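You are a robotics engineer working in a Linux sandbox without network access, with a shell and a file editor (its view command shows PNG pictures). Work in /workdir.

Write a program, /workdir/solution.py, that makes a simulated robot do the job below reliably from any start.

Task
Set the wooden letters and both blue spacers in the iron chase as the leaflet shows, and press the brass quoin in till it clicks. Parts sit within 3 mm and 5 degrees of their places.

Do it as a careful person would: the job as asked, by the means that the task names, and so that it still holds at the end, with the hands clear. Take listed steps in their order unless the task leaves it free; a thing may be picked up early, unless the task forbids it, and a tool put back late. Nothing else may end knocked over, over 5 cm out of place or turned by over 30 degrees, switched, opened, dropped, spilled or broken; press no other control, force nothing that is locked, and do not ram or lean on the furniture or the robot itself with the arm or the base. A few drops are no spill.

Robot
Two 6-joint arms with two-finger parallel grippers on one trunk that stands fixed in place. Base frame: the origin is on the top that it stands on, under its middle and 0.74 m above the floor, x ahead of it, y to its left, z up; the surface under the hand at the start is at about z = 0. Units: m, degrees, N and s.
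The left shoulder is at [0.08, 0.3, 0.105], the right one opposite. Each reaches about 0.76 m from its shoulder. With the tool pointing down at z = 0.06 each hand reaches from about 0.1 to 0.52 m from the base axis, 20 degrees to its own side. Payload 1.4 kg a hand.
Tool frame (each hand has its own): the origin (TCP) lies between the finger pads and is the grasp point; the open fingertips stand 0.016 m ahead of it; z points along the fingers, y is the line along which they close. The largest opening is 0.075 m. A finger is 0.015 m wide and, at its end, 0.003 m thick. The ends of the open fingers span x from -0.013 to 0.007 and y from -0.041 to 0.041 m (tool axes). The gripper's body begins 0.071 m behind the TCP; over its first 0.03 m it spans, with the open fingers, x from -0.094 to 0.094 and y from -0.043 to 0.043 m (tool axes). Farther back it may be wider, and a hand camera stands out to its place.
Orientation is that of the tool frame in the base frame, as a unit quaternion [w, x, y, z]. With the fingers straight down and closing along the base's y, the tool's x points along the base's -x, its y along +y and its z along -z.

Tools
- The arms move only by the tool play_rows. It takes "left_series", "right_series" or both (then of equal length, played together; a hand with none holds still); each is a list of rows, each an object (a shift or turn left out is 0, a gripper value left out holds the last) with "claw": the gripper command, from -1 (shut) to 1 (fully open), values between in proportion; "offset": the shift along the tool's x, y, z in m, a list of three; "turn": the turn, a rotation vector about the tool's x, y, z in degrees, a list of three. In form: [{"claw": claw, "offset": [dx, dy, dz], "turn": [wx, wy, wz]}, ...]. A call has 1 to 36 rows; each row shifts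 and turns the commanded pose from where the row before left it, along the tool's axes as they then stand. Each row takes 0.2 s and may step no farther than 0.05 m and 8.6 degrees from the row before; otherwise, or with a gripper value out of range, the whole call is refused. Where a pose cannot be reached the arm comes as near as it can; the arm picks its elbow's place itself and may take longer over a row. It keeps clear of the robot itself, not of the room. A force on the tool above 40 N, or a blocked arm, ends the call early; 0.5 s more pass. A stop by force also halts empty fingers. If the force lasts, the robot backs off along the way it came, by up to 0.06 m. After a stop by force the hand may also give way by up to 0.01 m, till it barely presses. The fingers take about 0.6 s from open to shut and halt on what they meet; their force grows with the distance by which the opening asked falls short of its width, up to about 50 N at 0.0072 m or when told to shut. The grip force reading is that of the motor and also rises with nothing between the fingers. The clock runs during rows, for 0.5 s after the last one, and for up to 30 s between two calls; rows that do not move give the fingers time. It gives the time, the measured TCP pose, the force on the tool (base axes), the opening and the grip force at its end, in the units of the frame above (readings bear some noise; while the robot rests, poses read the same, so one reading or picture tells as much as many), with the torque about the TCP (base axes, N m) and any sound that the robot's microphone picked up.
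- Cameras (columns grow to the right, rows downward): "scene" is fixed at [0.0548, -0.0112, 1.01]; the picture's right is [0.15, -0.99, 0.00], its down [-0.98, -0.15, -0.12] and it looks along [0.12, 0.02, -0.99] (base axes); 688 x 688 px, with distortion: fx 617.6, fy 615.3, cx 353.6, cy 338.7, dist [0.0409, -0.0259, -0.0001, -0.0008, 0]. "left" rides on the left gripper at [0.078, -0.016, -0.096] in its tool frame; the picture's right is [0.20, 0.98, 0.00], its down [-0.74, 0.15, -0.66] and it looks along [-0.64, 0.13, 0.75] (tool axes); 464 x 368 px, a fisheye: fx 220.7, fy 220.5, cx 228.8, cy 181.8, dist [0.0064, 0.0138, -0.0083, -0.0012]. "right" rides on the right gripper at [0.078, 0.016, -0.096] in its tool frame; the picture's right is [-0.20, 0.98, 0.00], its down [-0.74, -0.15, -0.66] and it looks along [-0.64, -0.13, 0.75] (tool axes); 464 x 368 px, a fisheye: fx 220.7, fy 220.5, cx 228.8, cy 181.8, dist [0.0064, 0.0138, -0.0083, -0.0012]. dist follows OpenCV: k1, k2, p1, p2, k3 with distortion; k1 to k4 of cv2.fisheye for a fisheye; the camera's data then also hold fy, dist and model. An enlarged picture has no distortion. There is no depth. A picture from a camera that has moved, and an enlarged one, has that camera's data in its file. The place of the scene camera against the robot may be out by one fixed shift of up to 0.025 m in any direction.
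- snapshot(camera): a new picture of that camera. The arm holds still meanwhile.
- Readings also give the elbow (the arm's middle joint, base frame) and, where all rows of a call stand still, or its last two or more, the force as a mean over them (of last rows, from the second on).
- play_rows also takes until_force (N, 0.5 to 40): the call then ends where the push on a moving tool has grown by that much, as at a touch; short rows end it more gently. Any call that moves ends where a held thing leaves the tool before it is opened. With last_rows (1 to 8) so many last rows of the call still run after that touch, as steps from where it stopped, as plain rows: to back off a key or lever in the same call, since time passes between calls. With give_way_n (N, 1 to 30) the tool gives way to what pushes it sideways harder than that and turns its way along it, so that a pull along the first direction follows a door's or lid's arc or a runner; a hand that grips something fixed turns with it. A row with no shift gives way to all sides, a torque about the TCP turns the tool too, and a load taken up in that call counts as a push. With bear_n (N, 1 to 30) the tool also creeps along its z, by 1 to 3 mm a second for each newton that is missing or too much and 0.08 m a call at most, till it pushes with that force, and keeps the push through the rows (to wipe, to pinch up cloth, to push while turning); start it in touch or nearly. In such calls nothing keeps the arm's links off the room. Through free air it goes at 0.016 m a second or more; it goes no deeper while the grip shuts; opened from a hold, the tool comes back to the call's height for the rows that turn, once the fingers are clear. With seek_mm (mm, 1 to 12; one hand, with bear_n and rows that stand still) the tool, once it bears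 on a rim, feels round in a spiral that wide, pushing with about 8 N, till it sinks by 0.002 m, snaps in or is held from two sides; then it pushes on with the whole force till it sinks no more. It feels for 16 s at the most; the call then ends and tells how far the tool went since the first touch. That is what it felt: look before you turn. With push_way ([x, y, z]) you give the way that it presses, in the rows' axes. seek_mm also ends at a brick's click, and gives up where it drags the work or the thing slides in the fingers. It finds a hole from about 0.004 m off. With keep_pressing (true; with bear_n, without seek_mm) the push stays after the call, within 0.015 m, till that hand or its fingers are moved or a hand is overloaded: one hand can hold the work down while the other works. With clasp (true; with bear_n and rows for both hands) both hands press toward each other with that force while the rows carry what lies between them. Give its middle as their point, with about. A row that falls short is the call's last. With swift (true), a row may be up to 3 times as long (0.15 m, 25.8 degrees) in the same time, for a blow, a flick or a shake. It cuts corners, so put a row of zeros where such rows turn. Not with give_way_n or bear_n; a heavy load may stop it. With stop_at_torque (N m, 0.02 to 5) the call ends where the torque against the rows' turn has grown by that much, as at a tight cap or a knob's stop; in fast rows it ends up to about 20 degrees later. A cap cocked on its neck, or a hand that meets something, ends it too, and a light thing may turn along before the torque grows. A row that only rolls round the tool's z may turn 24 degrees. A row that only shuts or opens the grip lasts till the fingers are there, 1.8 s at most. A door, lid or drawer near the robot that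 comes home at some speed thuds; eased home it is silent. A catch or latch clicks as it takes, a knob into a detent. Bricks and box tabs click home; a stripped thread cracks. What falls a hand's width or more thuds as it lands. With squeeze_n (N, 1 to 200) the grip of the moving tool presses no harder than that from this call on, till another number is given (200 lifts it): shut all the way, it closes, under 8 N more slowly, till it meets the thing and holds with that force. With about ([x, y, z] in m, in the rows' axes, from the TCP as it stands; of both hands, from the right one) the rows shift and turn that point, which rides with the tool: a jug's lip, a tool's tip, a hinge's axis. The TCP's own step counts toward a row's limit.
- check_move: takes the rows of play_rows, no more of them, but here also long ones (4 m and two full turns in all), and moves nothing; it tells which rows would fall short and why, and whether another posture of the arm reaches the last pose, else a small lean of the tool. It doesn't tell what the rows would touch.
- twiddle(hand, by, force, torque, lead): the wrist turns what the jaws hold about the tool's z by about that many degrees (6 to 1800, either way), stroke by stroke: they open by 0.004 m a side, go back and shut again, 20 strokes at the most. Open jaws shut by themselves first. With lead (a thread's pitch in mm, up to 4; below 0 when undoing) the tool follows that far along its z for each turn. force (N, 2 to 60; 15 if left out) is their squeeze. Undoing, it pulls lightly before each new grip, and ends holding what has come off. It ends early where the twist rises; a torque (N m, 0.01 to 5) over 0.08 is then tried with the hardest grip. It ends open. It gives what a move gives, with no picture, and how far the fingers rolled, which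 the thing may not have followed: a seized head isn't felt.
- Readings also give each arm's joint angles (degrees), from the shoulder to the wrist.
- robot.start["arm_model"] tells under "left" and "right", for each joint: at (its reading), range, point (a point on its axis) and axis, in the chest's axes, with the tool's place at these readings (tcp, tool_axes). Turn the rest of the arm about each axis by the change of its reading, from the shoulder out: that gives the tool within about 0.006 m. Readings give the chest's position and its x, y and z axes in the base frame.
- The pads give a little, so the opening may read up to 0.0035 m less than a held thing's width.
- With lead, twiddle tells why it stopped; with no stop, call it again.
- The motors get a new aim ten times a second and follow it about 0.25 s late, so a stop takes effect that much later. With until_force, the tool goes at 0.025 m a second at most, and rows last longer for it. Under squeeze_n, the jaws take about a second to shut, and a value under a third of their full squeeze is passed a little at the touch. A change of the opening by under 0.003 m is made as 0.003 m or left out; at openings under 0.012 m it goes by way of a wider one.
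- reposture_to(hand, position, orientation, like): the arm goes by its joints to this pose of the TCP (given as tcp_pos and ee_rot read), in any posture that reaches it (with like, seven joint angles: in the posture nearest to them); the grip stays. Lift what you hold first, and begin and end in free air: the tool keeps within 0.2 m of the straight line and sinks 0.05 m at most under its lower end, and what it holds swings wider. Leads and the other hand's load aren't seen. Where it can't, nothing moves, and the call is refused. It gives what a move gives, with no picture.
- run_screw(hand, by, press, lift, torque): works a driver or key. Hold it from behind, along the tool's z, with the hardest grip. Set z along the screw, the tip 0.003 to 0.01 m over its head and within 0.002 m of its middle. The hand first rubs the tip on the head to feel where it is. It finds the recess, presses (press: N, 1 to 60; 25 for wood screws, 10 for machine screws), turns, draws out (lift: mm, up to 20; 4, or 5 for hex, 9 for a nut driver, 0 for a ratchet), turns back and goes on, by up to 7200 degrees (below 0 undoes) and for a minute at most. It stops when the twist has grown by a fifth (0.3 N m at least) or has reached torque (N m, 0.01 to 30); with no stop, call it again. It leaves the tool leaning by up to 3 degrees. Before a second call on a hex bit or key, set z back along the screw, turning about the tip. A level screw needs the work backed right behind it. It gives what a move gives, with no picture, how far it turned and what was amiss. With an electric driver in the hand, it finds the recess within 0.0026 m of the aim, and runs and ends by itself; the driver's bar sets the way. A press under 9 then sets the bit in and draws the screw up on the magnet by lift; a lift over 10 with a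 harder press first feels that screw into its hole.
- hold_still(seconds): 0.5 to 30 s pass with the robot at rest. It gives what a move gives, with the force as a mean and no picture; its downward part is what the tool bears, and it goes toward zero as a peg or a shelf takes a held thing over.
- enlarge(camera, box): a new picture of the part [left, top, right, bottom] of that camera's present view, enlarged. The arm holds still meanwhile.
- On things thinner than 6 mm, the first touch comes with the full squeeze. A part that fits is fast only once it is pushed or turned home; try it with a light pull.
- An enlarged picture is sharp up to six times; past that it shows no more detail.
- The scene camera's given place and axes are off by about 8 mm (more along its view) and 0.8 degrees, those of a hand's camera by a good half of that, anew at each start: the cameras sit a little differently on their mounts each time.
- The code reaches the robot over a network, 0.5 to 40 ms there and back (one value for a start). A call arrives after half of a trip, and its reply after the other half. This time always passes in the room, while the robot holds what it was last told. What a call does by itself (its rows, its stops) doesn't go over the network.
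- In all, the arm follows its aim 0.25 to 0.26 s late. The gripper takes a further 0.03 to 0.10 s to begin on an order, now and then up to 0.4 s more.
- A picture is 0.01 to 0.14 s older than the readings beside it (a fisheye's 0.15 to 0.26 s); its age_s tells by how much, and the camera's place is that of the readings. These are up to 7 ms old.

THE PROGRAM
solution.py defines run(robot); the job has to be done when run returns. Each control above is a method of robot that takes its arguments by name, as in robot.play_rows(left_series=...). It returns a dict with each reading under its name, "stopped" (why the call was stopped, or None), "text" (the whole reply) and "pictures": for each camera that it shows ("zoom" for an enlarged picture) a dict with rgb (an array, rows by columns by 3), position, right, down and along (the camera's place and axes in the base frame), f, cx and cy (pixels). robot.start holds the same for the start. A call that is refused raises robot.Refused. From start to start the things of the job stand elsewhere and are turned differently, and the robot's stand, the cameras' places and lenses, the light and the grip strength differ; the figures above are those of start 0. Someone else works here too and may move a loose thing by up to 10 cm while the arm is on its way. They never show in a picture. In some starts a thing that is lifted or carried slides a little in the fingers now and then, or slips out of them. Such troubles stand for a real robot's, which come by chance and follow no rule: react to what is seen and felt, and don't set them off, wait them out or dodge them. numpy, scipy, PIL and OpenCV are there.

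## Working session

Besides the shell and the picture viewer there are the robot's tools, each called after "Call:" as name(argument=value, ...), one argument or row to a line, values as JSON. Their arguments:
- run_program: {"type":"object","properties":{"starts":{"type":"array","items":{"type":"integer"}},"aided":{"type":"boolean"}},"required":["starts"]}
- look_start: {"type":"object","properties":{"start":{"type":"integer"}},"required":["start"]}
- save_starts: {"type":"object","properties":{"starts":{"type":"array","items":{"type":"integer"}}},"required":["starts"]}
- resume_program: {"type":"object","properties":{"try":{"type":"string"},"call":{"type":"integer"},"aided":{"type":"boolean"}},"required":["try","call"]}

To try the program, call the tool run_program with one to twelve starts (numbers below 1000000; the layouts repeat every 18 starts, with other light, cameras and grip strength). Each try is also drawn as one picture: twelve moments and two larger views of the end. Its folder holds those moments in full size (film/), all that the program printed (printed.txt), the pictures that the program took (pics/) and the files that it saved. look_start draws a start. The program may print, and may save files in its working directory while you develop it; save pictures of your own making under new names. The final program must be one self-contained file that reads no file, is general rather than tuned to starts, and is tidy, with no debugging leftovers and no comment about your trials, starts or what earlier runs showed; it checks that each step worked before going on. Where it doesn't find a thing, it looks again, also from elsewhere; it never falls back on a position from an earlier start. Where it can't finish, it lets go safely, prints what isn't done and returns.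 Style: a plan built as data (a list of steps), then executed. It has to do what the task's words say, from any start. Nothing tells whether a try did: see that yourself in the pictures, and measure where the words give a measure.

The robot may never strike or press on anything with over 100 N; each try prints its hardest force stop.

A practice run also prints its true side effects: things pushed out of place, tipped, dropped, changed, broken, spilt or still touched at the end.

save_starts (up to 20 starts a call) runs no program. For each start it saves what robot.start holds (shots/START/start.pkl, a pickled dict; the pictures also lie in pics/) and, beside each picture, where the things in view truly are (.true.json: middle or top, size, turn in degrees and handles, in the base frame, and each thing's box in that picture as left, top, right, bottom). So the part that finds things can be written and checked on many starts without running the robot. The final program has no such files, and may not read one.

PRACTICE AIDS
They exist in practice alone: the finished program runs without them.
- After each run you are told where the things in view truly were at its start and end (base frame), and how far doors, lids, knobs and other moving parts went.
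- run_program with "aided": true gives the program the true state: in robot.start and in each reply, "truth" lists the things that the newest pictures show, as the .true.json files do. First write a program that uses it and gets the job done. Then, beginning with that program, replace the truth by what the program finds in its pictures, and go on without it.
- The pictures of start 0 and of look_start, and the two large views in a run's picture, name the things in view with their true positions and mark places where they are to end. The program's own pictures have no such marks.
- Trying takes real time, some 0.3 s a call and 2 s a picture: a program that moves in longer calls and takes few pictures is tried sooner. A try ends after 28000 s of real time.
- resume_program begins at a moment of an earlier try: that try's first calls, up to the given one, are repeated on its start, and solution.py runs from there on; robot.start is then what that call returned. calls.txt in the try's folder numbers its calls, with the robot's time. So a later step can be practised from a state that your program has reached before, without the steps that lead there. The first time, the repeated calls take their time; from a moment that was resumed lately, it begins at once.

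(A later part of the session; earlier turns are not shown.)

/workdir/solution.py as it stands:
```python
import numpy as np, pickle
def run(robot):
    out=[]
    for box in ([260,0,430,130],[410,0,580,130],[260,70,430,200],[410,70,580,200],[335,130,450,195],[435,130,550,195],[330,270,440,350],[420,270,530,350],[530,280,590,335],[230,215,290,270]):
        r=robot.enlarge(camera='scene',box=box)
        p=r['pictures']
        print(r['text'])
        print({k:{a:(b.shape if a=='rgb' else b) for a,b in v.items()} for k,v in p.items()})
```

```bash
cd /workdir; ls -R runs/003_start1; cat runs/003_start1/calls.txt; head -30 runs/003_start1/printed.txt
```

```text
runs/003_start1:
calls.txt
film
film.png
pics
printed.txt
solution.py

runs/003_start1/film:
00_0s.png
01_0s.png
02_0s.png
03_0s.png
04_0s.png
05_0s.png
06_1s.png
07_1s.png
08_1s.png
09_1s.png
10_1s.png
11_1s.png

runs/003_start1/pics:
000_left.json
000_left.png
000_right.json
000_right.png
000_scene.json
000_scene.png
001_zoom.json
001_zoom.png
002_zoom.json
002_zoom.png
003_zoom.json
003_zoom.png
004_zoom.json
004_zoom.png
005_zoom.json
005_zoom.png
006_zoom.json
006_zoom.png
007_zoom.json
007_zoom.png
008_zoom.json
008_zoom.png
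009_zoom.json
009_zoom.png
010_zoom.json
010_zoom.png
1 0.1 s enlarge
2 0.1 s enlarge
3 0.1 s enlarge
4 0.2 s enlarge
5 0.2 s enlarge
6 0.3 s enlarge
7 0.3 s enlarge
8 0.4 s enlarge
9 0.4 s enlarge
10 0.5 s enlarge
4.07 times; it has an f, cx and cy of its own
{'zoom': {'position': array([0.029 , 0.0508, 0.9872]), 'right': array([ 0.0147, -0.9999,  0.    ]), 'down': array([-0.9798, -0.0144, -0.1995]), 'along': array([ 0.1995,  0.0029, -0.9799]), 'f': 2599.3, 'cx': 378.3, 'cy': 1428.9, 'age_s': 0.042, 'rgb': (688, 688, 3)}}
4.08 times; it has an f, cx and cy of its own
{'zoom': {'position': array([0.029 , 0.0508, 0.9872]), 'right': array([ 0.0147, -0.9999,  0.    ]), 'down': array([-0.9798, -0.0144, -0.1995]), 'along': array([ 0.1995,  0.0029, -0.9799]), 'f': 2605.6, 'cx': -228.2, 'cy': 1432.3, 'age_s': 0.049, 'rgb': (688, 688, 3)}}
4.06 times; it has an f, cx and cy of its own
{'zoom': {'position': array([0.029 , 0.0508, 0.9872]), 'right': array([ 0.0147, -0.9999,  0.    ]), 'down': array([-0.9798, -0.0144, -0.1995]), 'along': array([ 0.1995,  0.0029, -0.9799]), 'f': 2594.3, 'cx': 378.5, 'cy': 1169.3, 'age_s': 0.043, 'rgb': (688, 688, 3)}}
4.07 times; it has an f, cx and cy of its own
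{'zoom': {'position': array([0.029 , 0.0508, 0.9872]), 'right': array([ 0.0147, -0.9999,  0.    ]), 'down': array([-0.9798, -0.0144, -0.1995]), 'along': array([ 0.1995,  0.0029, -0.9799]), 'f': 2601.8, 'cx': -228.6, 'cy': 1170.6, 'age_s': 0.026, 'rgb': (688, 688, 3)}}
6.00 times; it has an f, cx and cy of its own
{'zoom': {'position': array([0.029 , 0.0508, 0.9872]), 'right': array([ 0.0147, -0.9999,  0.    ]), 'down': array([-0.9798, -0.0144, -0.1995]), 'along': array([ 0.1995,  0.0029, -0.9799]), 'f': 3834.4, 'cx': 111.1, 'cy': 1400.8, 'age_s': 0.043, 'rgb': (688, 688, 3)}}
6.01 times; it has an f, cx and cy of its own
{'zoom': {'position': array([0.029 , 0.0508, 0.9872]), 'right': array([ 0.0147, -0.9999,  0.    ]), 'down': array([-0.9798, -0.0144, -0.1995]), 'along': array([ 0.1995,  0.0029, -0.9799]), 'f': 3845.3, 'cx': -488.0, 'cy': 1402.6, 'age_s': 0.049, 'rgb': (688, 688, 3)}}
6.26 times; it has an f, cx and cy of its own
{'zoom': {'position': array([0.029 , 0.0508, 0.9872]), 'right': array([ 0.0147, -0.9999,  0.    ]), 'down': array([-0.9798, -0.0144, -0.1995]), 'along': array([ 0.1995,  0.0029, -0.9799]), 'f': 3998.9, 'cx': 147.5, 'cy': 524.0, 'age_s': 0.033, 'rgb': (688, 688, 3)}}
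6.28 times; it has an f, cx and cy of its own
{'zoom': {'position': array([0.029 , 0.0508, 0.9872]), 'right': array([ 0.0147, -0.9999,  0.    ]), 'down': array([-0.9798, -0.0144, -0.1995]), 'along': array([ 0.1995,  0.0029, -0.9799]), 'f': 4013.7, 'cx': -416.9, 'cy': 524.7, 'age_s': 0.026, 'rgb': (688, 688, 3)}}
11.57 times; it has an f, cx and cy of its own
{'zoom': {'position': array([0.029 , 0.0508, 0.9872]), 'right': array([ 0.0147, -0.9999,  0.    ]), 'down': array([-0.9798, -0.0144, -0.1995]), 'along': array([ 0.1995,  0.0029, -0.9799]), 'f': 7396.1, 'cx': -2035.8, 'cy': 704.9, 'age_s': 0.033, 'rgb': (688, 688, 3)}}
11.49 times; it has an f, cx and cy of its own
{'zoom': {'position': array([0.029 , 0.0508, 0.9872]), 'right': array([ 0.0147, -0.9999,  0.    ]), 'down': array([-0.9798, -0.0144, -0.1995]), 'along': array([ 0.1995,  0.0029, -0.9799]), 'f': 7345.8, 'cx': 1417.1, 'cy': 1451.1, 'age_s': 0.05, 'rgb': (688, 688, 3)}}
```

View /workdir/runs/003_start1/film.png

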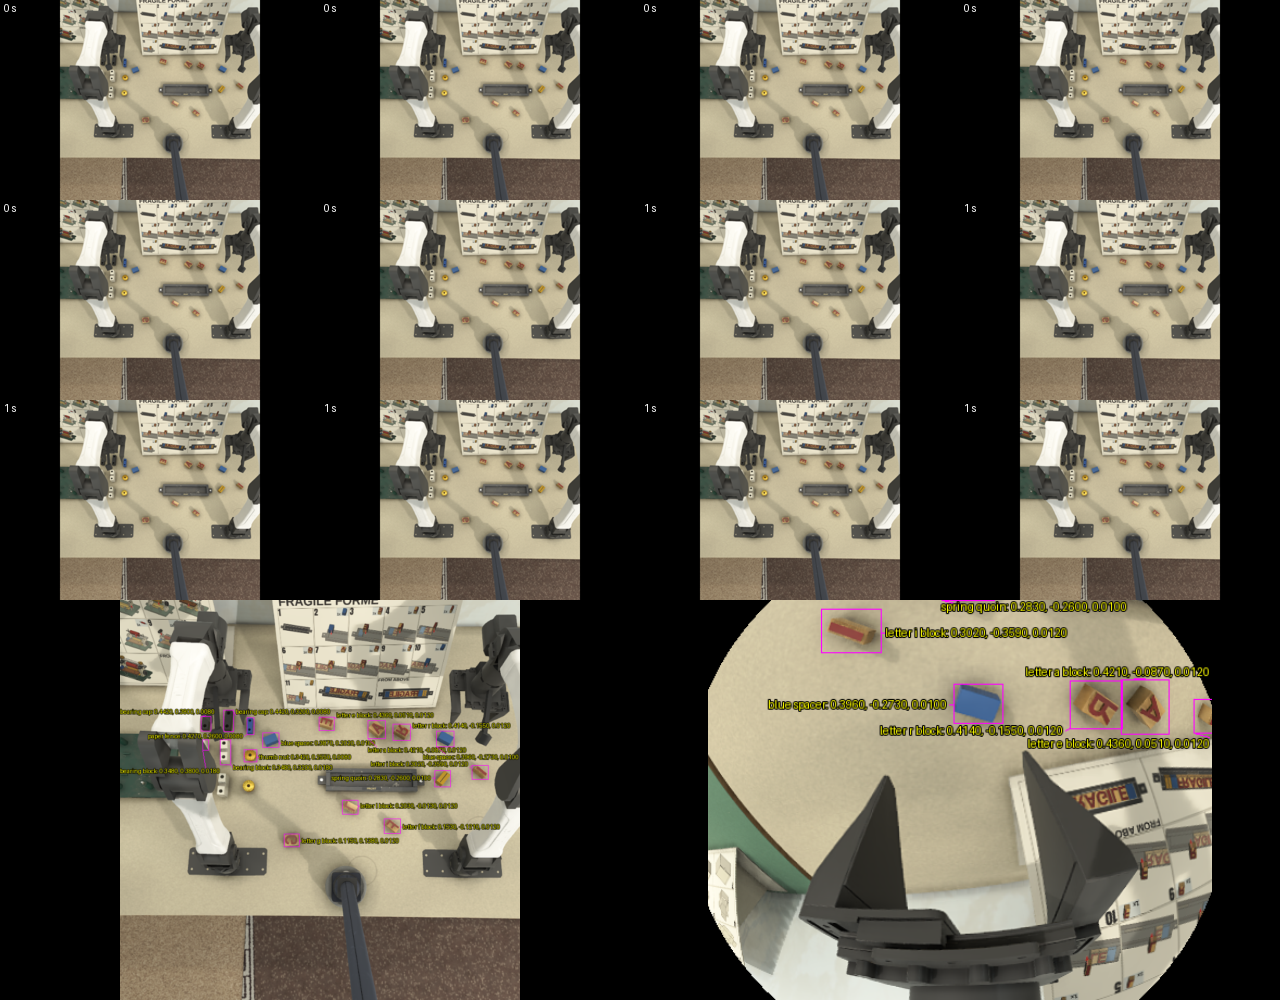

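View /workdir/pics/m0.png

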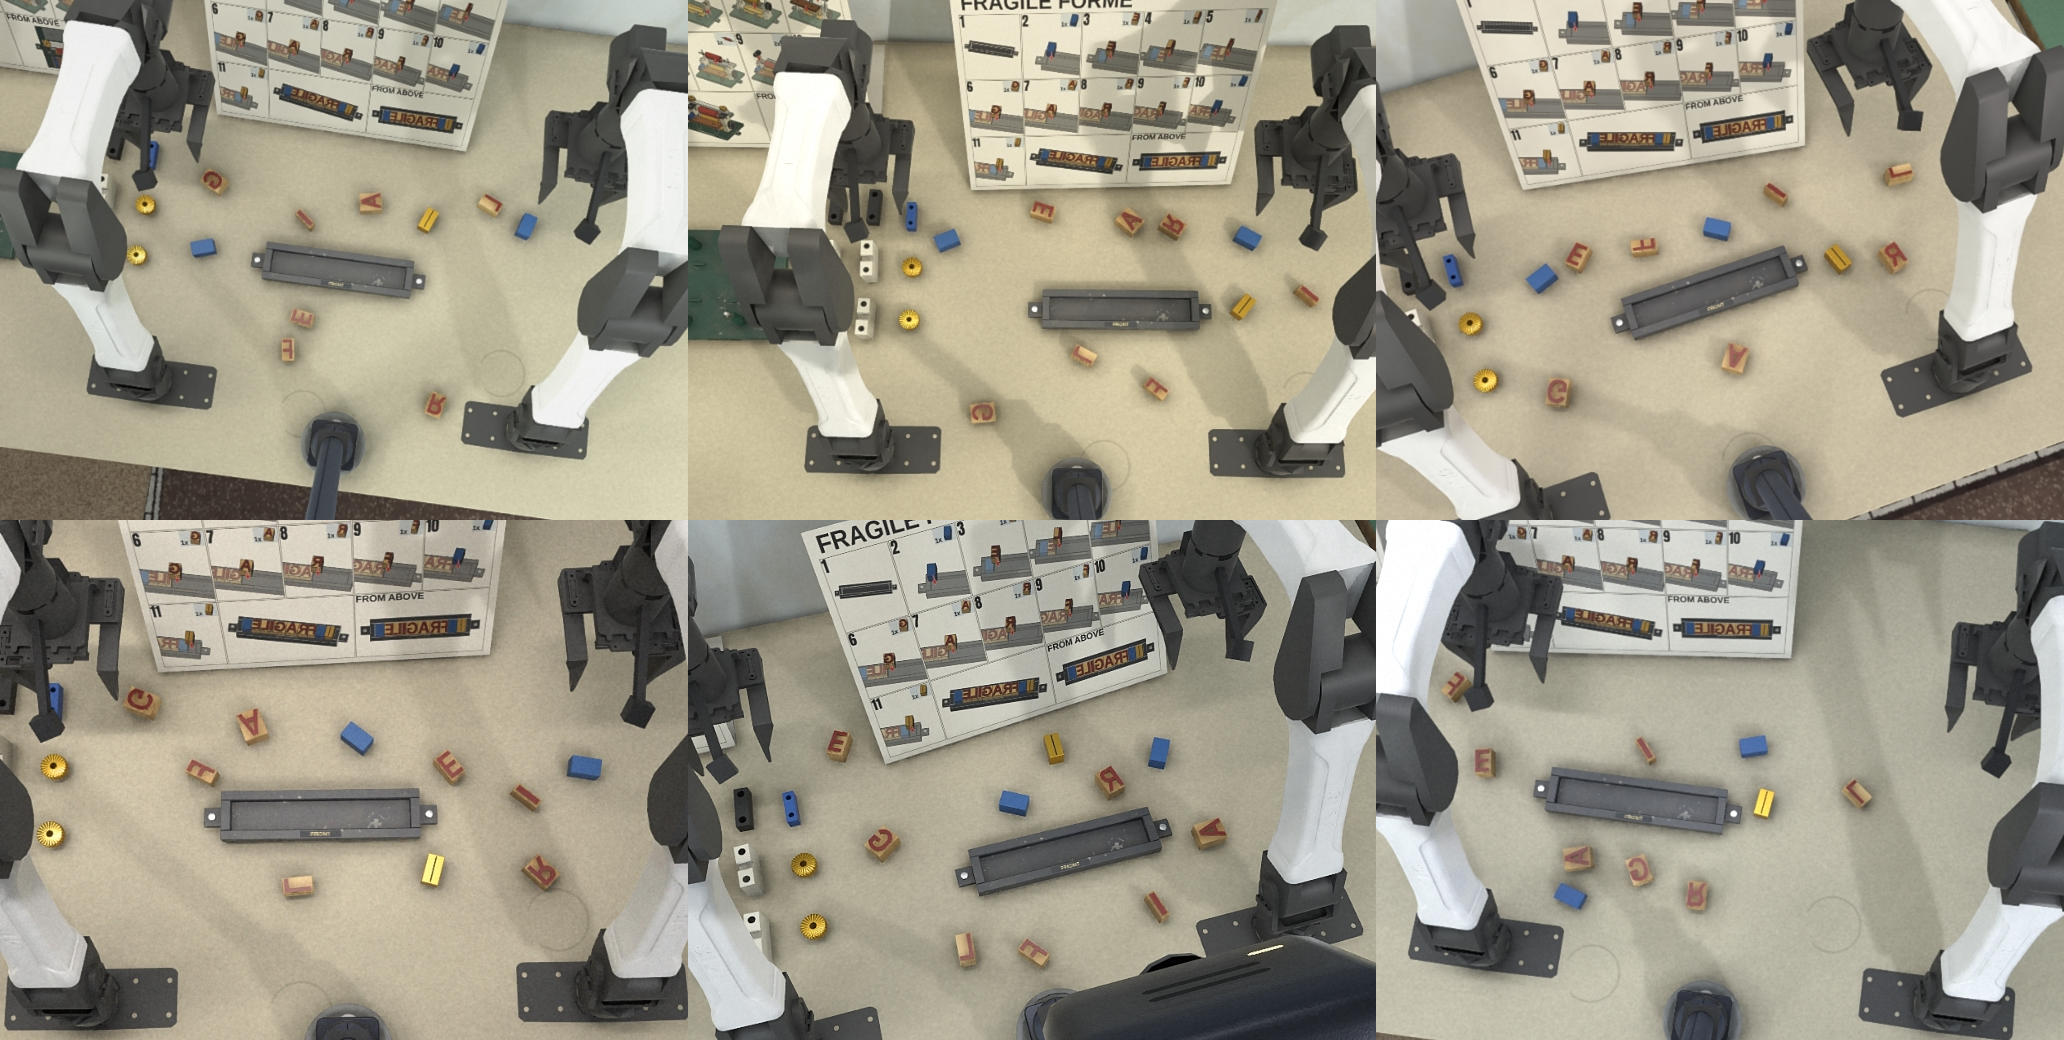

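```bash
cd /workdir; python3 -c "
import cv2, numpy as np
r=lambda i:cv2.imread(f'runs/003_start1/pics/{i:03d}_zoom.png')
cv2.imwrite('pics/a.png',np.vstack([np.hstack([r(1),r(2)])[100:],np.hstack([r(3),r(4)])[250:600]]))
cv2.imwrite('pics/b.png',np.vstack([np.hstack([r(5),r(6)])[150:550],np.hstack([r(7),r(8)])[150:550],np.hstack([r(9),r(10)])[100:600]]))
"
```

```text
(no output)
```

View /workdir/pics/a.png

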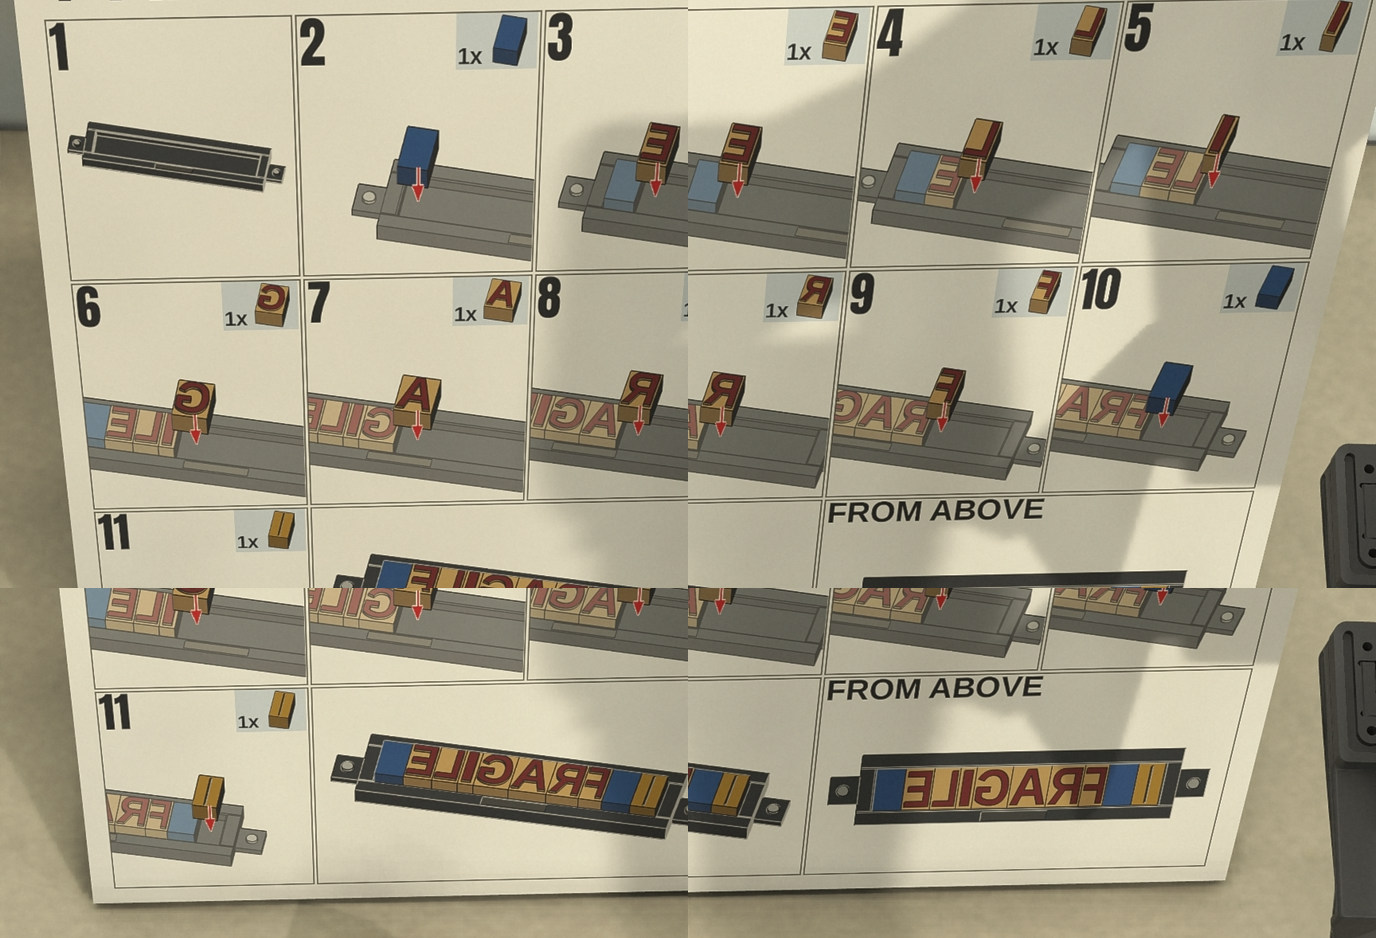

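View /workdir/pics/b.png

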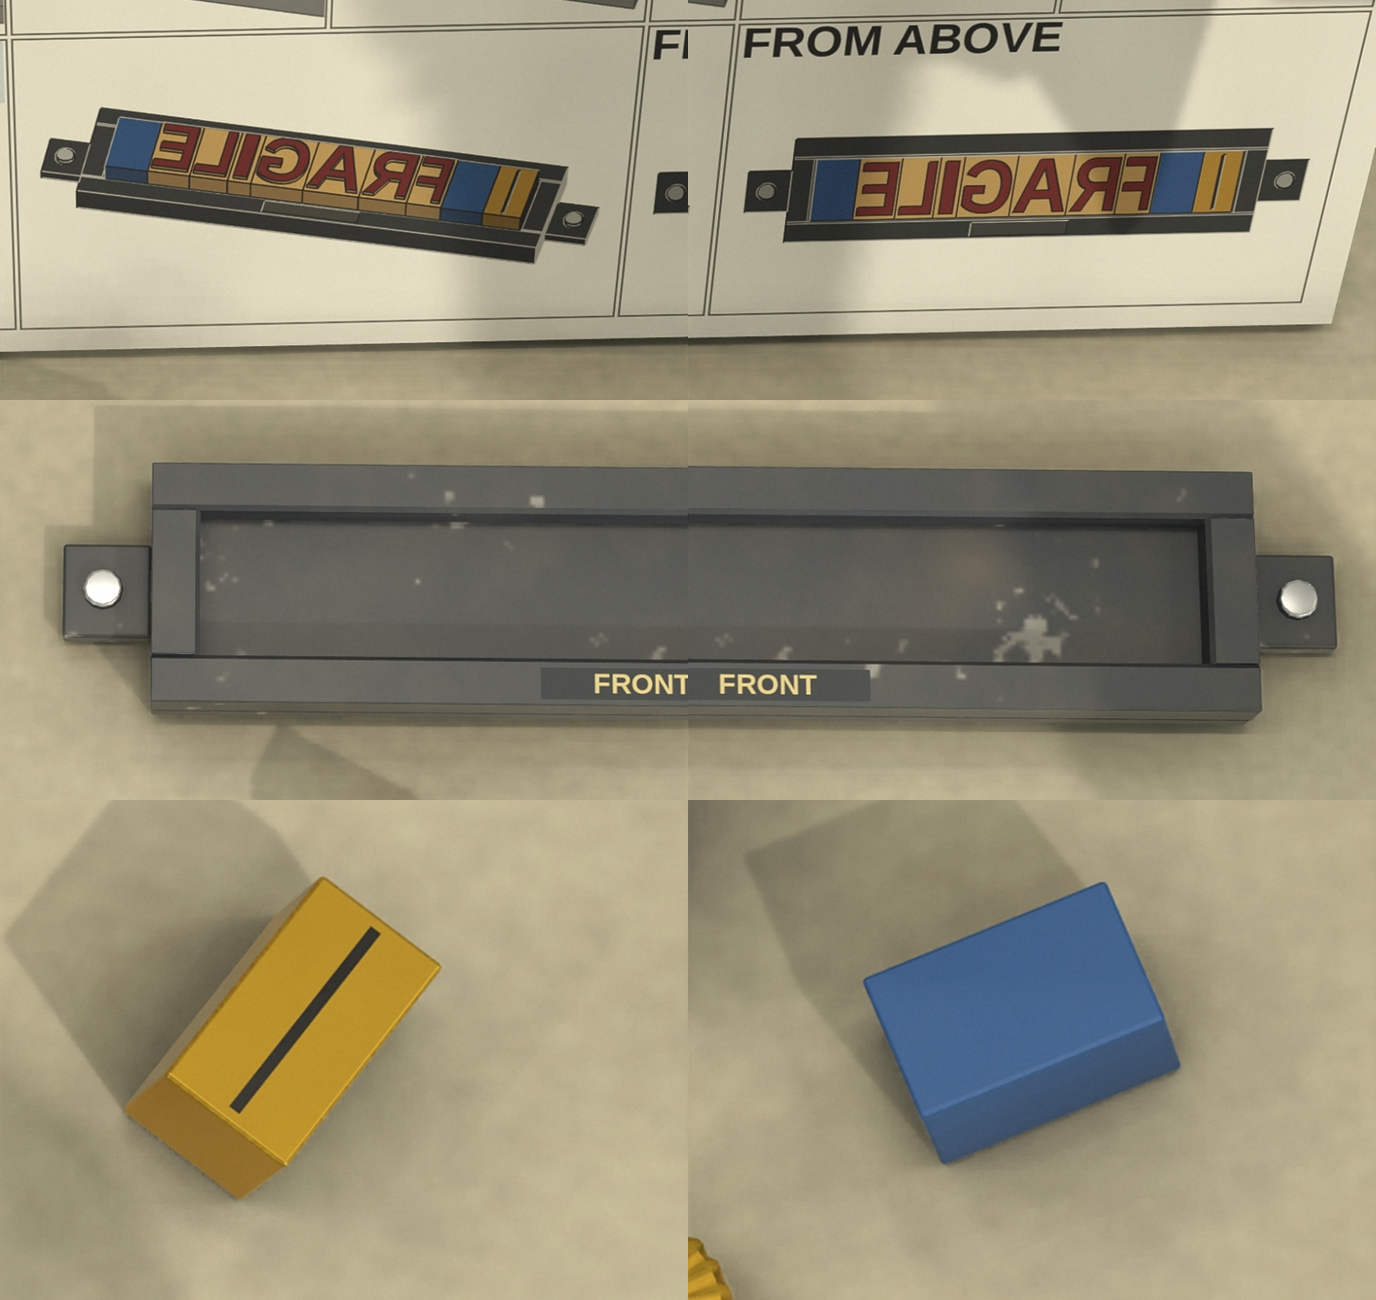

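```bash
cd /workdir; python3 -c "
import pickle, numpy as np, cv2, json
ims=[pickle.load(open(f'shots/{i}/start.pkl','rb'))['pictures']['scene']['rgb'][40:520] for i in range(6,18)]
m=np.vstack([np.hstack(ims[j*4:j*4+4]) for j in range(3)])
cv2.imwrite('pics/m1.png',cv2.resize(m[...,::-1],None,fx=0.72,fy=0.72,interpolation=cv2.INTER_AREA))
for i in range(18):
    t=json.load(open(f'shots/{i}/pics/000_scene.true.json'))
    for x in t['things']:
        if 'leaf' in x['name']: print(i,x)
    s=pickle.load(open(f'shots/{i}/start.pkl','rb'))
    print(i,s['chest position'],s['arm_model']['left']['point'][0],s['pictures']['left']['f'],s['pictures']['right']['cx'],s['pictures']['left']['dist'])
"
```

```text
0 [0.0, 0.0001, 0.105] [0.06, 0.3, -0.0409] 220.7 228.8 [ 0.0064  0.0138 -0.0083 -0.0012]
1 [0.0, 0.0, 0.105] [0.06, 0.3, -0.0409] 220.7 228.8 [ 0.0064  0.0138 -0.0083 -0.0012]
2 [-0.0, -0.0001, 0.105] [0.06, 0.3, -0.0409] 220.7 228.8 [ 0.0064  0.0138 -0.0083 -0.0012]
3 [-0.0, -0.0001, 0.105] [0.06, 0.3, -0.0409] 220.7 228.8 [ 0.0064  0.0138 -0.0083 -0.0012]
4 [0.0, 0.0001, 0.1052] [0.06, 0.3, -0.0409] 220.7 228.8 [ 0.0064  0.0138 -0.0083 -0.0012]
5 {'name': 'leaflet', 'centre': [0.583, 0.167, 0.133], 'size': [0.42, 0.193, 0.265], 'yaw': -84.0, 'tilt': 0, 'foot_top_z': [0.0, 0.265], 'box': [114, -15, 428, 138]}
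5 [0.0, 0.0, 0.1048] [0.06, 0.3, -0.0409] 220.7 228.8 [ 0.0064  0.0138 -0.0083 -0.0012]
6 [0.0, -0.0, 0.1051] [0.06, 0.3, -0.0409] 220.7 228.8 [ 0.0064  0.0138 -0.0083 -0.0012]
7 [0.0001, 0.0001, 0.105] [0.06, 0.3, -0.0409] 220.7 228.8 [ 0.0064  0.0138 -0.0083 -0.0012]
8 [0.0001, -0.0001, 0.105] [0.06, 0.3, -0.0409] 220.7 228.8 [ 0.0064  0.0138 -0.0083 -0.0012]
9 [0.0, -0.0001, 0.105] [0.06, 0.3, -0.0409] 220.7 228.8 [ 0.0064  0.0138 -0.0083 -0.0012]
10 [0.0001, -0.0001, 0.1051] [0.06, 0.3, -0.0409] 220.7 228.8 [ 0.0064  0.0138 -0.0083 -0.0012]
11 [-0.0001, 0.0001, 0.1051] [0.06, 0.3, -0.0409] 220.7 228.8 [ 0.0064  0.0138 -0.0083 -0.0012]
12 {'name': 'leaflet', 'centre': [0.559, 0.119, 0.133], 'size': [0.42, 0.193, 0.265], 'yaw': -97.0, 'tilt': 0, 'foot_top_z': [0.0, 0.265], 'box': [216, -15, 550, 249]}
12 [0.0, -0.0, 0.105] [0.06, 0.3, -0.0409] 220.7 228.8 [ 0.0064  0.0138 -0.0083 -0.0012]
13 {'name': 'leaflet', 'centre': [0.613, 0.124, 0.133], 'size': [0.42, 0.193, 0.265], 'yaw': -92.0, 'tilt': 0, 'foot_top_z': [0.0, 0.265], 'box': [112, -15, 476, 161]}
13 [0.0, -0.0, 0.1049] [0.06, 0.3, -0.0409] 220.7 228.8 [ 0.0064  0.0138 -0.0083 -0.0012]
14 [0.0001, -0.0001, 0.1049] [0.06, 0.3, -0.0409] 220.7 228.8 [ 0.0064  0.0138 -0.0083 -0.0012]
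15 [-0.0001, 0.0, 0.105] [0.06, 0.3, -0.0409] 220.7 228.8 [ 0.0064  0.0138 -0.0083 -0.0012]
16 [0.0, 0.0, 0.1051] [0.06, 0.3, -0.0409] 220.7 228.8 [ 0.0064  0.0138 -0.0083 -0.0012]
17 [0.0001, 0.0001, 0.1051] [0.06, 0.3, -0.0409] 220.7 228.8 [ 0.0064  0.0138 -0.0083 -0.0012]
```

View /workdir/pics/m1.png

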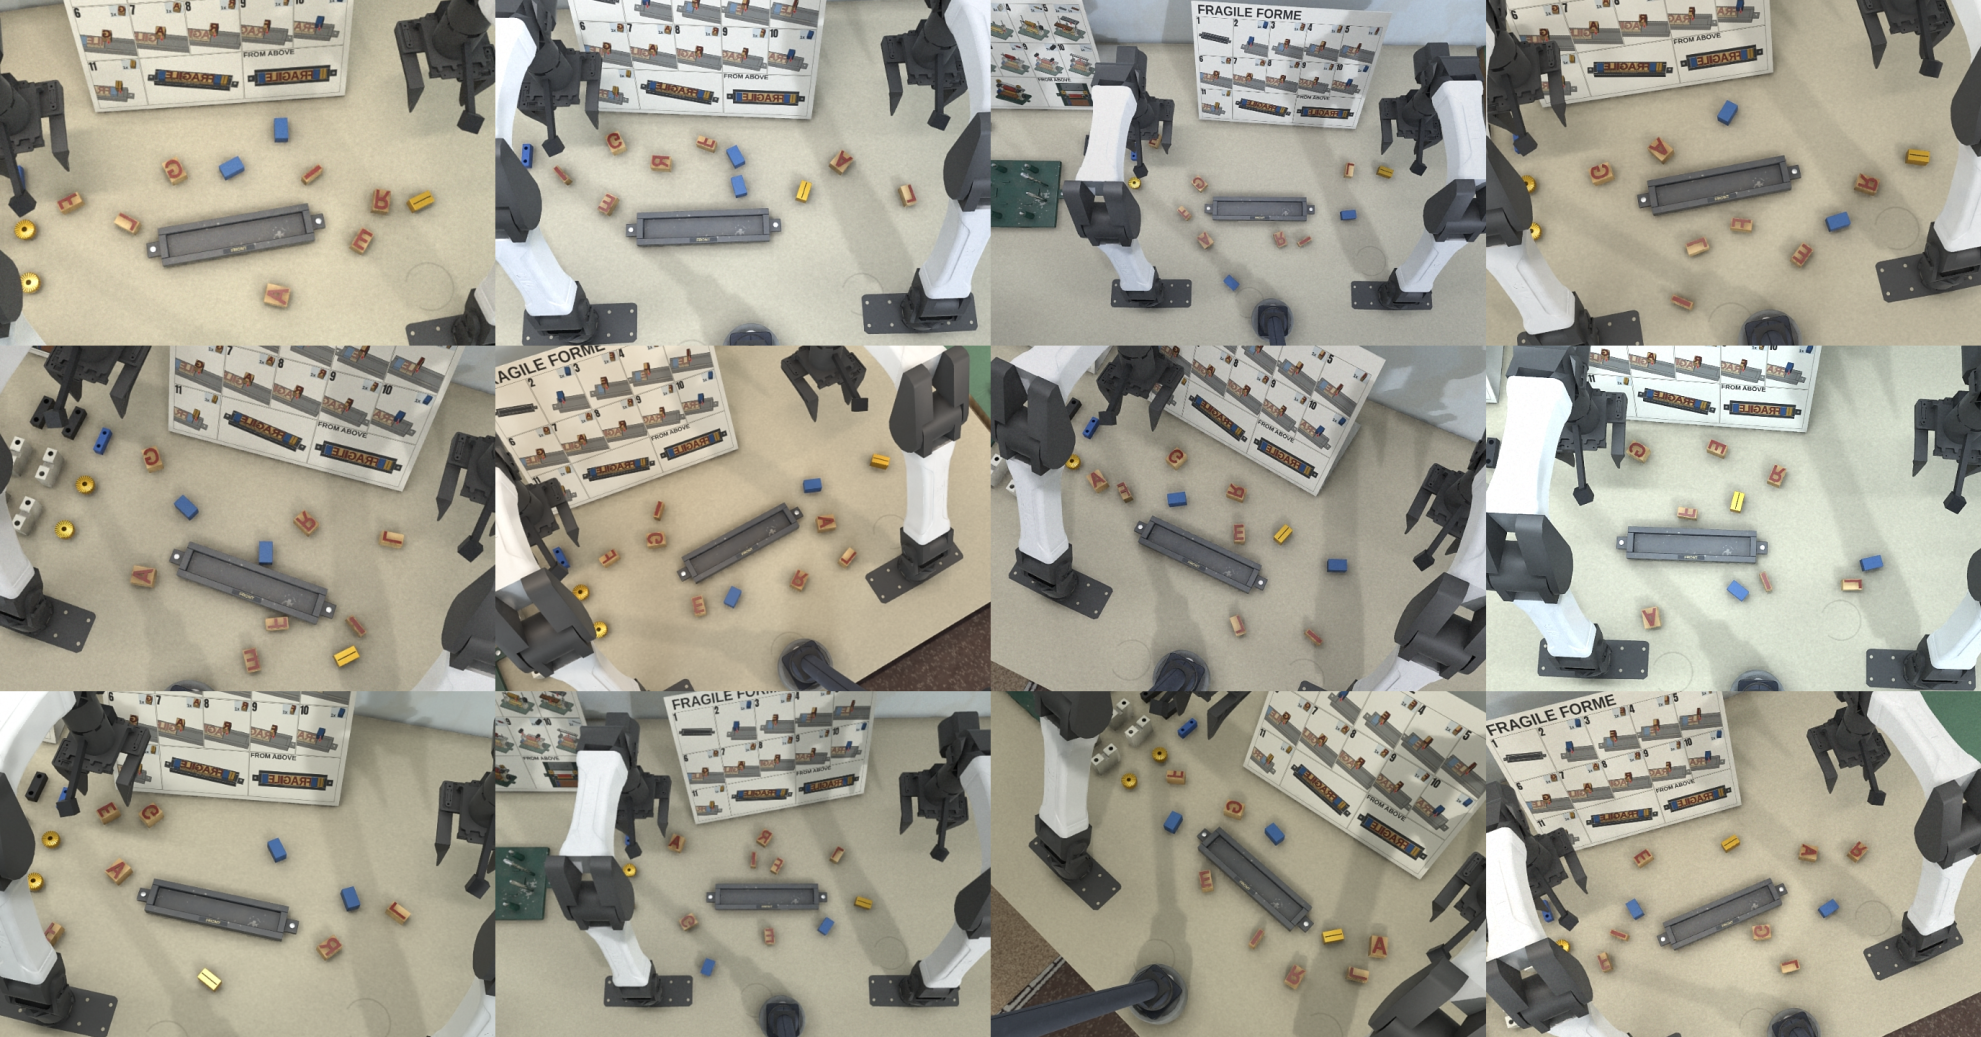

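```bash
mkdir -p /workdir/dev; cd /workdir; cat > dev/base.py <<'E'
import numpy as np, cv2, pickle, time
from scipy.spatial.transform import Rotation as Rot
def pose(r,h):
    q=r[h+'_ee_rot']; return np.array(r[h+'_tcp_pos']), Rot.from_quat([q[1],q[2],q[3],q[0]]).as_matrix()
def down(yaw):
    return Rot.from_euler('z',yaw,degrees=True).as_matrix()@np.diag([-1.,1,-1])
def rows(p0,R0,p1,R1,claw=None,step=0.03,ang=8.0,spin=None):
    rv=Rot.from_matrix(R0.T@R1).as_rotvec()
    n=int(max(1,np.ceil(np.linalg.norm(p1-p0)/step),np.ceil(np.degrees(np.linalg.norm(rv))/ang)))
    out=[];R=R0
    for i in range(n):
        d={'offset':(R.T@(p1-p0)/n).tolist(),'turn':np.degrees(rv/n).tolist()}
        if claw is not None:d['claw']=claw
        out.append(d);R=R@Rot.from_rotvec(rv/n).as_matrix()
    return out
E
cat dev/base.py > solution.py; cat >> solution.py <<'E'
def run(robot):
    log=[]
    r=robot.start
    def show(tag,r,h='left'):
        p,R=pose(r,h)
        print(tag,r['time_s'],p,np.round(Rot.from_matrix(R@down(0).T).as_rotvec(degrees=True),2),r[h+'_joint angles'],r[h+'_contact_force'],r[h+'_width'],r['stopped'],list(r['pictures']))
        log.append((tag,r))
    show('start',r)
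    for i in range(2):
        t=time.time();r=robot.play_rows(left_series=[{'offset':[0,0,0]}]);show('zero',r);print(time.time()-t)
    print(r['text'])
    for i in range(6):
        r=robot.play_rows(left_series=[{'offset':[0.001,0,0]}]);show('1mm x',r)
    for i in range(6):
        r=robot.play_rows(left_series=[{'offset':[-0.001,0,0]}]);show('-1mm x',r)
    for i in range(5):
        r=robot.play_rows(left_series=[{'offset':[0,0.001,0]}]);show('1mm y',r)
    for i in range(5):
        r=robot.play_rows(left_series=[{'offset':[0,0,0.001]}]);show('1mm z',r)
    for i in range(5):
        r=robot.play_rows(left_series=[{'offset':[0,0,-0.001]}]);show('-1mm z',r)
    p,R=pose(r,'left')
    p1,R1=np.array([0.28,0.03,0.08]),down(-90)
    print(robot.check_move(left_series=rows(p,R,p1,R1))['text'])
    r=robot.play_rows(left_series=rows(p,R,p1,R1));show('over',r)
    r=robot.hold_still(seconds=2);show('still',r)
    t=time.time();r=robot.snapshot(camera='left');log.append(('snap',r));print(time.time()-t,r['text'],r.keys())
    r=robot.snapshot(camera='scene');log.append(('snap',r))
    t=time.time();r=robot.enlarge(camera='left',box=[132,20,332,220]);log.append(('zoom',r));print(time.time()-t,r['text'],{a:(b.shape if a=='rgb' else b) for a,b in r['pictures']['zoom'].items()})
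    for c in (0.3,-0.3,-1):
        r=robot.play_rows(left_series=[{'claw':c}]);show('claw',r)
        r=robot.enlarge(camera='left',box=[132,60,332,260]);log.append(('zoom',r))
    pickle.dump(log,open('log.pkl','wb'))
E
```

```text
(no output)
```

Call:
run_program(
  starts=[0],
)

```text
start 0: the program ran to its end; ended at 30 s after 41 calls; force stops 0; side effects: none; picture: runs/004_start0/film.png
truly, at the start (base frame, m): blue spacer middle [0.284, 0.251, 0.01], turned 19.0 degrees; letter e block middle [0.191, 0.077, 0.012], turned 171.0 degrees; letter l block middle [0.418, -0.203, 0.012], turned -24.0 degrees; letter i block middle [0.352, 0.095, 0.012], turned 142.0 degrees; letter g block middle [0.395, 0.251, 0.012], turned -27.0 degrees; letter a block middle [0.395, -0.008, 0.012], turned 11.0 degrees; letter r block middle [0.081, -0.152, 0.012], turned 77.0 degrees; letter f block middle [0.137, 0.092, 0.012], turned -81.0 degrees; blue spacer middle [0.39, -0.265, 0.01], turned 73.0 degrees; spring quoin middle [0.379, -0.104, 0.01], turned -112.0 degrees; paper fence middle [0.427, 0.36, 0.008], turned -90.0 degrees; thumb nut middle [0.342, 0.355, 0.008], turned -90.0 degrees; bearing block middle [0.348, 0.42, 0.018], turned -88.0 degrees; bearing cap middle [0.442, 0.42, 0.008], turned -93.0 degrees; thumb nut middle [0.257, 0.355, 0.008], turned -90.0 degrees; bearing block middle [0.256, 0.42, 0.018], turned -92.0 degrees
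truly, at the end (base frame, m): letter e block middle [0.191, 0.077, 0.012], turned 171.0 degrees; letter l block middle [0.418, -0.203, 0.012], turned -24.0 degrees; letter i block middle [0.352, 0.095, 0.012], turned 142.0 degrees; letter g block middle [0.395, 0.251, 0.012], turned -27.0 degrees; letter a block middle [0.395, -0.008, 0.012], turned 11.0 degrees; letter r block middle [0.081, -0.152, 0.012], turned 77.0 degrees; letter f block middle [0.137, 0.092, 0.012], turned -81.0 degrees; blue spacer middle [0.39, -0.265, 0.01], turned 73.0 degrees; spring quoin middle [0.379, -0.104, 0.01], turned -112.0 degrees; leaflet middle [0.607, 0.054, 0.133], turned -91.0 degrees; thumb nut middle [0.257, 0.355, 0.008], turned -90.0 degrees; thumb nut middle [0.342, 0.355, 0.008], turned -90.0 degrees; paper fence middle [0.427, 0.36, 0.008], turned -90.0 degrees; bearing block middle [0.256, 0.42, 0.018], turned -92.0 degrees; bearing block middle [0.348, 0.42, 0.018], turned -88.0 degrees; bearing cap middle [0.442, 0.42, 0.008], turned -93.0 degrees
.5] 0.0749 None []
1mm y 13.8 [0.3934 0.2971 0.1147] [-0.69  1.15  0.46] [0.1, 24.6, 0.0, 77.0, 79.4, 89.3, 0.4] [-2.7, -0.6, -1.1] 0.0749 None []
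1mm z 14.5 [0.3934 0.2971 0.1148] [-0.69  1.15  0.46] [0.1, 24.6, 0.0, 77.0, 79.4, 89.3, 0.4] [-1.8, -0.2, -0.8] 0.0749 None []
1mm z 15.2 [0.3937 0.297  0.1147] [-0.69  1.03  0.34] [0.1, 24.6, 0.0, 77.0, 79.4, 89.3, 0.4] [-0.3, 0.0, -0.2] 0.0749 None []
1mm z 15.9 [0.3939 0.2971 0.1147] [-0.69  1.03  0.34] [0.1, 24.6, 0.0, 77.0, 79.3, 89.3, 0.4] [-0.4, -0.9, -0.3] 0.0749 None []
1mm z 16.7 [0.3948 0.2972 0.1149] [-0.69  0.8   0.46] [0.1, 24.6, 0.0, 77.0, 79.2, 89.3, 0.4] [-1.0, -1.0, 0.1] 0.0749 None []
1mm z 17.4 [0.396  0.2974 0.1146] [-0.69  0.46  0.34] [0.1, 24.6, 0.0, 77.0, 78.9, 89.3, 0.4] [0.6, -0.1, 1.2] 0.0749 None []
-1mm z 18.1 [0.3961 0.2974 0.1145] [-0.69  0.46  0.34] [0.1, 24.6, 0.0, 77.0, 78.8, 89.3, 0.4] [-0.5, 0.2, 0.2] 0.0749 None []
-1mm z 18.8 [0.3961 0.2975 0.1146] [-0.69  0.46  0.34] [0.0, 24.6, 0.0, 77.0, 78.9, 89.3, 0.4] [0.3, 0.1, -0.3] 0.0749 None []
-1mm z 19.5 [0.3959 0.2975 0.1147] [-0.69  0.46  0.34] [0.0, 24.6, 0.0, 77.0, 78.9, 89.3, 0.4] [-1.6, 0.2, -0.6] 0.0749 None []
-1mm z 20.2 [0.3957 0.2975 0.1148] [-0.69  0.57  0.34] [0.0, 24.6, 0.0, 77.0, 79.0, 89.3, 0.4] [-1.4, -0.5, -0.5] 0.0749 None []
-1mm z 20.9 [0.3957 0.2976 0.1148] [-0.69  0.57  0.34] [0.0, 24.6, 0.0, 77.0, 79.0, 89.3, 0.4] [-2.7, 0.2, -1.0] 0.0749 None []
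every row is in reach
over 23.9 [0.2756 0.0379 0.0838] [ -0.51   0.38 -88.22] [54.4, 23.4, 0.0, 85.6, 71.2, 89.5, -33.8] [-3.6, 3.0, -1.0] 0.0749 None []
still 26.4 [0.2758 0.0364 0.0843] [ -0.38   0.13 -89.35] [54.8, 23.5, 0.0, 85.3, 71.2, 89.8, -34.7] [-2.1, 2.6, -1.3] 0.0749 None []
0.8319346904754639 taken dict_keys(['stopped', 'text', 'taken', 'pictures'])
0.39743757247924805 1.74 times; it has an f, cx and cy of its own {'position': array([0.2588, 0.1141, 0.1796]), 'right': array([ 0.9772,  0.2125, -0.0044]), 'down': array([ 0.1627, -0.7349,  0.6583]), 'along': array([ 0.1367, -0.644 , -0.7528]), 'f': 383.7, 'cx': 223.0, 'cy': 384.6, 'age_s': 0.239, 'rgb': (464, 464, 3)}
claw 27.3 [0.2762 0.0365 0.0843] [ -0.38   0.13 -89.35] [54.7, 23.5, 0.0, 85.3, 71.2, 89.7, -34.7] [-1.9, 3.1, -1.6] 0.049 None []
claw 28.7 [0.276  0.0362 0.0844] [ -0.25   0.13 -89.51] [54.8, 23.6, 0.0, 85.3, 71.2, 89.7, -34.7] [-1.7, 3.6, -1.6] 0.0258 None []
claw 29.6 [0.2768 0.0362 0.0844] [ -0.25   0.13 -89.51] [54.7, 23.6, 0.0, 85.2, 71.2, 89.7, -34.8] [-2.4, 2.8, -1.1] 0.0 None []
```

```bash
cd /workdir; head -42 runs/004_start0/printed.txt; ls runs/004_start0 runs/004_start0/pics; python3 -c "
import cv2, numpy as np,glob
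fs=sorted(glob.glob('runs/004_start0/pics/*.png'))[3:]
ims=[cv2.imread(f) for f in fs]
def pad(i):
    o=np.zeros((464,464,3),np.uint8); 
    if i.shape[0]>464: i=i[:464,60:524]
    o[:i.shape[0],:i.shape[1]]=i; return o
ims=[pad(i) for i in ims]
cv2.imwrite('pics/a.png',np.vstack([np.hstack(ims[:3]),np.hstack(ims[3:6])]))
"
```

```text
start 0.0 [0.3971 0.2947 0.1179] [-0.69  0.23  0.23] [0.5, 24.7, 0.0, 76.1, 79.4, 89.3, 0.7] [0.1, -0.2, 0.1] 0.0749 None ['scene', 'right', 'left']
zero 0.8 [0.3972 0.2944 0.1179] [-0.69  0.23  0.23] [0.6, 24.7, 0.0, 76.1, 79.4, 89.3, 0.7] [0.1, 0.2, -0.2] 0.0749 None []
0.1916356086730957
zero 1.5 [0.3972 0.2944 0.1179] [-0.69  0.23  0.23] [0.6, 24.7, 0.0, 76.1, 79.4, 89.3, 0.7] [-0.5, -0.3, 0.3] 0.0749 None []
0.17586731910705566
time_s: 1.5
left_tcp_pos: [0.3972, 0.2944, 0.1179]
left_ee_rot: [-0.002, -0.002, 1.0, -0.006]
left_contact_force: [-0.5, -0.3, 0.3]
left_mean force: [-0.13, -0.06, 0.05]
left_moment: [-0.04, -0.03, -0.02]
left_width: 0.0749
left_grip_force: 0.0
left_joint angles: [0.6, 24.7, 0.0, 76.1, 79.4, 89.3, 0.7]
left_elbow: [0.1901, 0.299, 0.3449]
right_tcp_pos: [0.3989, -0.2941, 0.1253]
right_ee_rot: [-0.003, 0.002, 1.0, 0.005]
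right_contact_force: [0.1, 0.9, 0.8]
right_mean force: [-0.02, 0.06, 0.02]
right_moment: [-0.01, 0.02, 0.0]
right_width: 0.0749
right_grip_force: 0.1
right_joint angles: [0.5, 25.4, 0.0, 73.5, 81.5, 89.4, 0.9]
right_elbow: [0.1929, -0.299, 0.3439]
left joints allow a turn about the tool's z of: [120.0, -120.0]
chest position: [0.0, 0.0001, 0.105]
chest axes: [[1.0, 0.0, 0.0], [0.0, 1.0, 0.0], [0.0, 0.0, 1.0]]
1mm x 2.2 [0.3972 0.2942 0.1179] [-0.69  0.23  0.23] [0.6, 24.7, 0.0, 76.1, 79.4, 89.3, 0.8] [1.2, 0.2, -0.1] 0.0749 None []
1mm x 2.9 [0.3973 0.2937 0.118 ] [-0.69  0.23  0.11] [0.6, 24.6, 0.0, 76.1, 79.4, 89.3, 0.8] [1.6, 0.4, 0.3] 0.0749 None []
1mm x 3.6 [0.3965 0.294  0.1172] [-0.69  0.34  0.23] [0.6, 24.6, 0.0, 76.3, 79.4, 89.3, 0.8] [3.0, 0.4, 0.1] 0.0749 None []
1mm x 4.3 [0.3963 0.2941 0.117 ] [-0.69  0.34  0.23] [0.6, 24.6, 0.0, 76.4, 79.4, 89.3, 0.7] [3.1, -0.3, 0.9] 0.0749 None []
1mm x 5.0 [0.3942 0.2938 0.1155] [-0.69  0.92  0.11] [0.6, 24.6, 0.0, 76.9, 79.4, 89.3, 0.8] [3.9, 0.1, 2.0] 0.0749 None []
1mm x 5.8 [0.3931 0.2942 0.1145] [-0.69  1.15  0.23] [0.6, 24.6, 0.0, 77.2, 79.4, 89.3, 0.7] [4.2, -0.2, 0.7] 0.0749 None []
-1mm x 6.5 [0.393  0.294  0.1145] [-0.69  1.15  0.11] [0.6, 24.6, 0.0, 77.2, 79.4, 89.3, 0.8] [3.1, 0.2, 0.2] 0.0749 None []
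-1mm x 7.2 [0.393  0.294  0.1145] [-0.69  1.15  0.11] [0.6, 24.6, 0.0, 77.2, 79.4, 89.3, 0.8] [2.9, -0.4, 1.3] 0.0749 None []
-1mm x 7.9 [0.393  0.2941 0.1145] [-0.69  1.26  0.23] [0.6, 24.6, 0.0, 77.2, 79.4, 89.3, 0.8] [1.8, -0.9, -0.1] 0.0749 None []
-1mm x 8.6 [0.3929 0.2943 0.1144] [-0.69  1.26  0.23] [0.6, 24.6, 0.0, 77.2, 79.4, 89.3, 0.8] [0.4, 0.8, -1.5] 0.0749 None []
-1mm x 9.3 [0.3929 0.2944 0.1144] [-0.69  1.26  0.23] [0.6, 24.6, 0.0, 77.2, 79.4, 89.3, 0.7] [-0.3, 0.0, -1.2] 0.0749 None []
-1mm x 10.0 [0.3929 0.2945 0.1144] [-0.69  1.26  0.23] [0.5, 24.6, 0.0, 77.2, 79.4, 89.3, 0.7] [-2.2, -0.6, -1.2] 0.0749 None []
1mm y 10.8 [0.393  0.2946 0.1145] [-0.69  1.26  0.23] [0.5, 24.6, 0.0, 77.2, 79.4, 89.3, 0.7] [-1.6, 0.3, -1.5] 0.0749 None []
1mm y 11.5 [0.3931 0.2948 0.1144] [-0.69  1.26  0.34] [0.5, 24.6, 0.0, 77.1, 79.4, 89.3, 0.7] [-1.7, -0.3, -0.4] 0.0749 None []
1mm y 12.2 [0.393  0.295  0.1145] [-0.69  1.26  0.34] [0.4, 24.6, 0.0, 77.1, 79.4, 89.3, 0.7] [-2.1, -1.0, -1.9] 0.0749 None []
runs/004_start0:
calls.txt
film
film.png
log.pkl
pics
printed.txt
solution.py

runs/004_start0/pics:
000_left.json
000_left.png
000_right.json
000_right.png
000_scene.json
000_scene.png
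037_left.json
037_left.png
038_scene.json
038_scene.png
039_zoom.json
039_zoom.png
041_zoom.json
041_zoom.png
043_zoom.json
043_zoom.png
045_zoom.json
045_zoom.png
```

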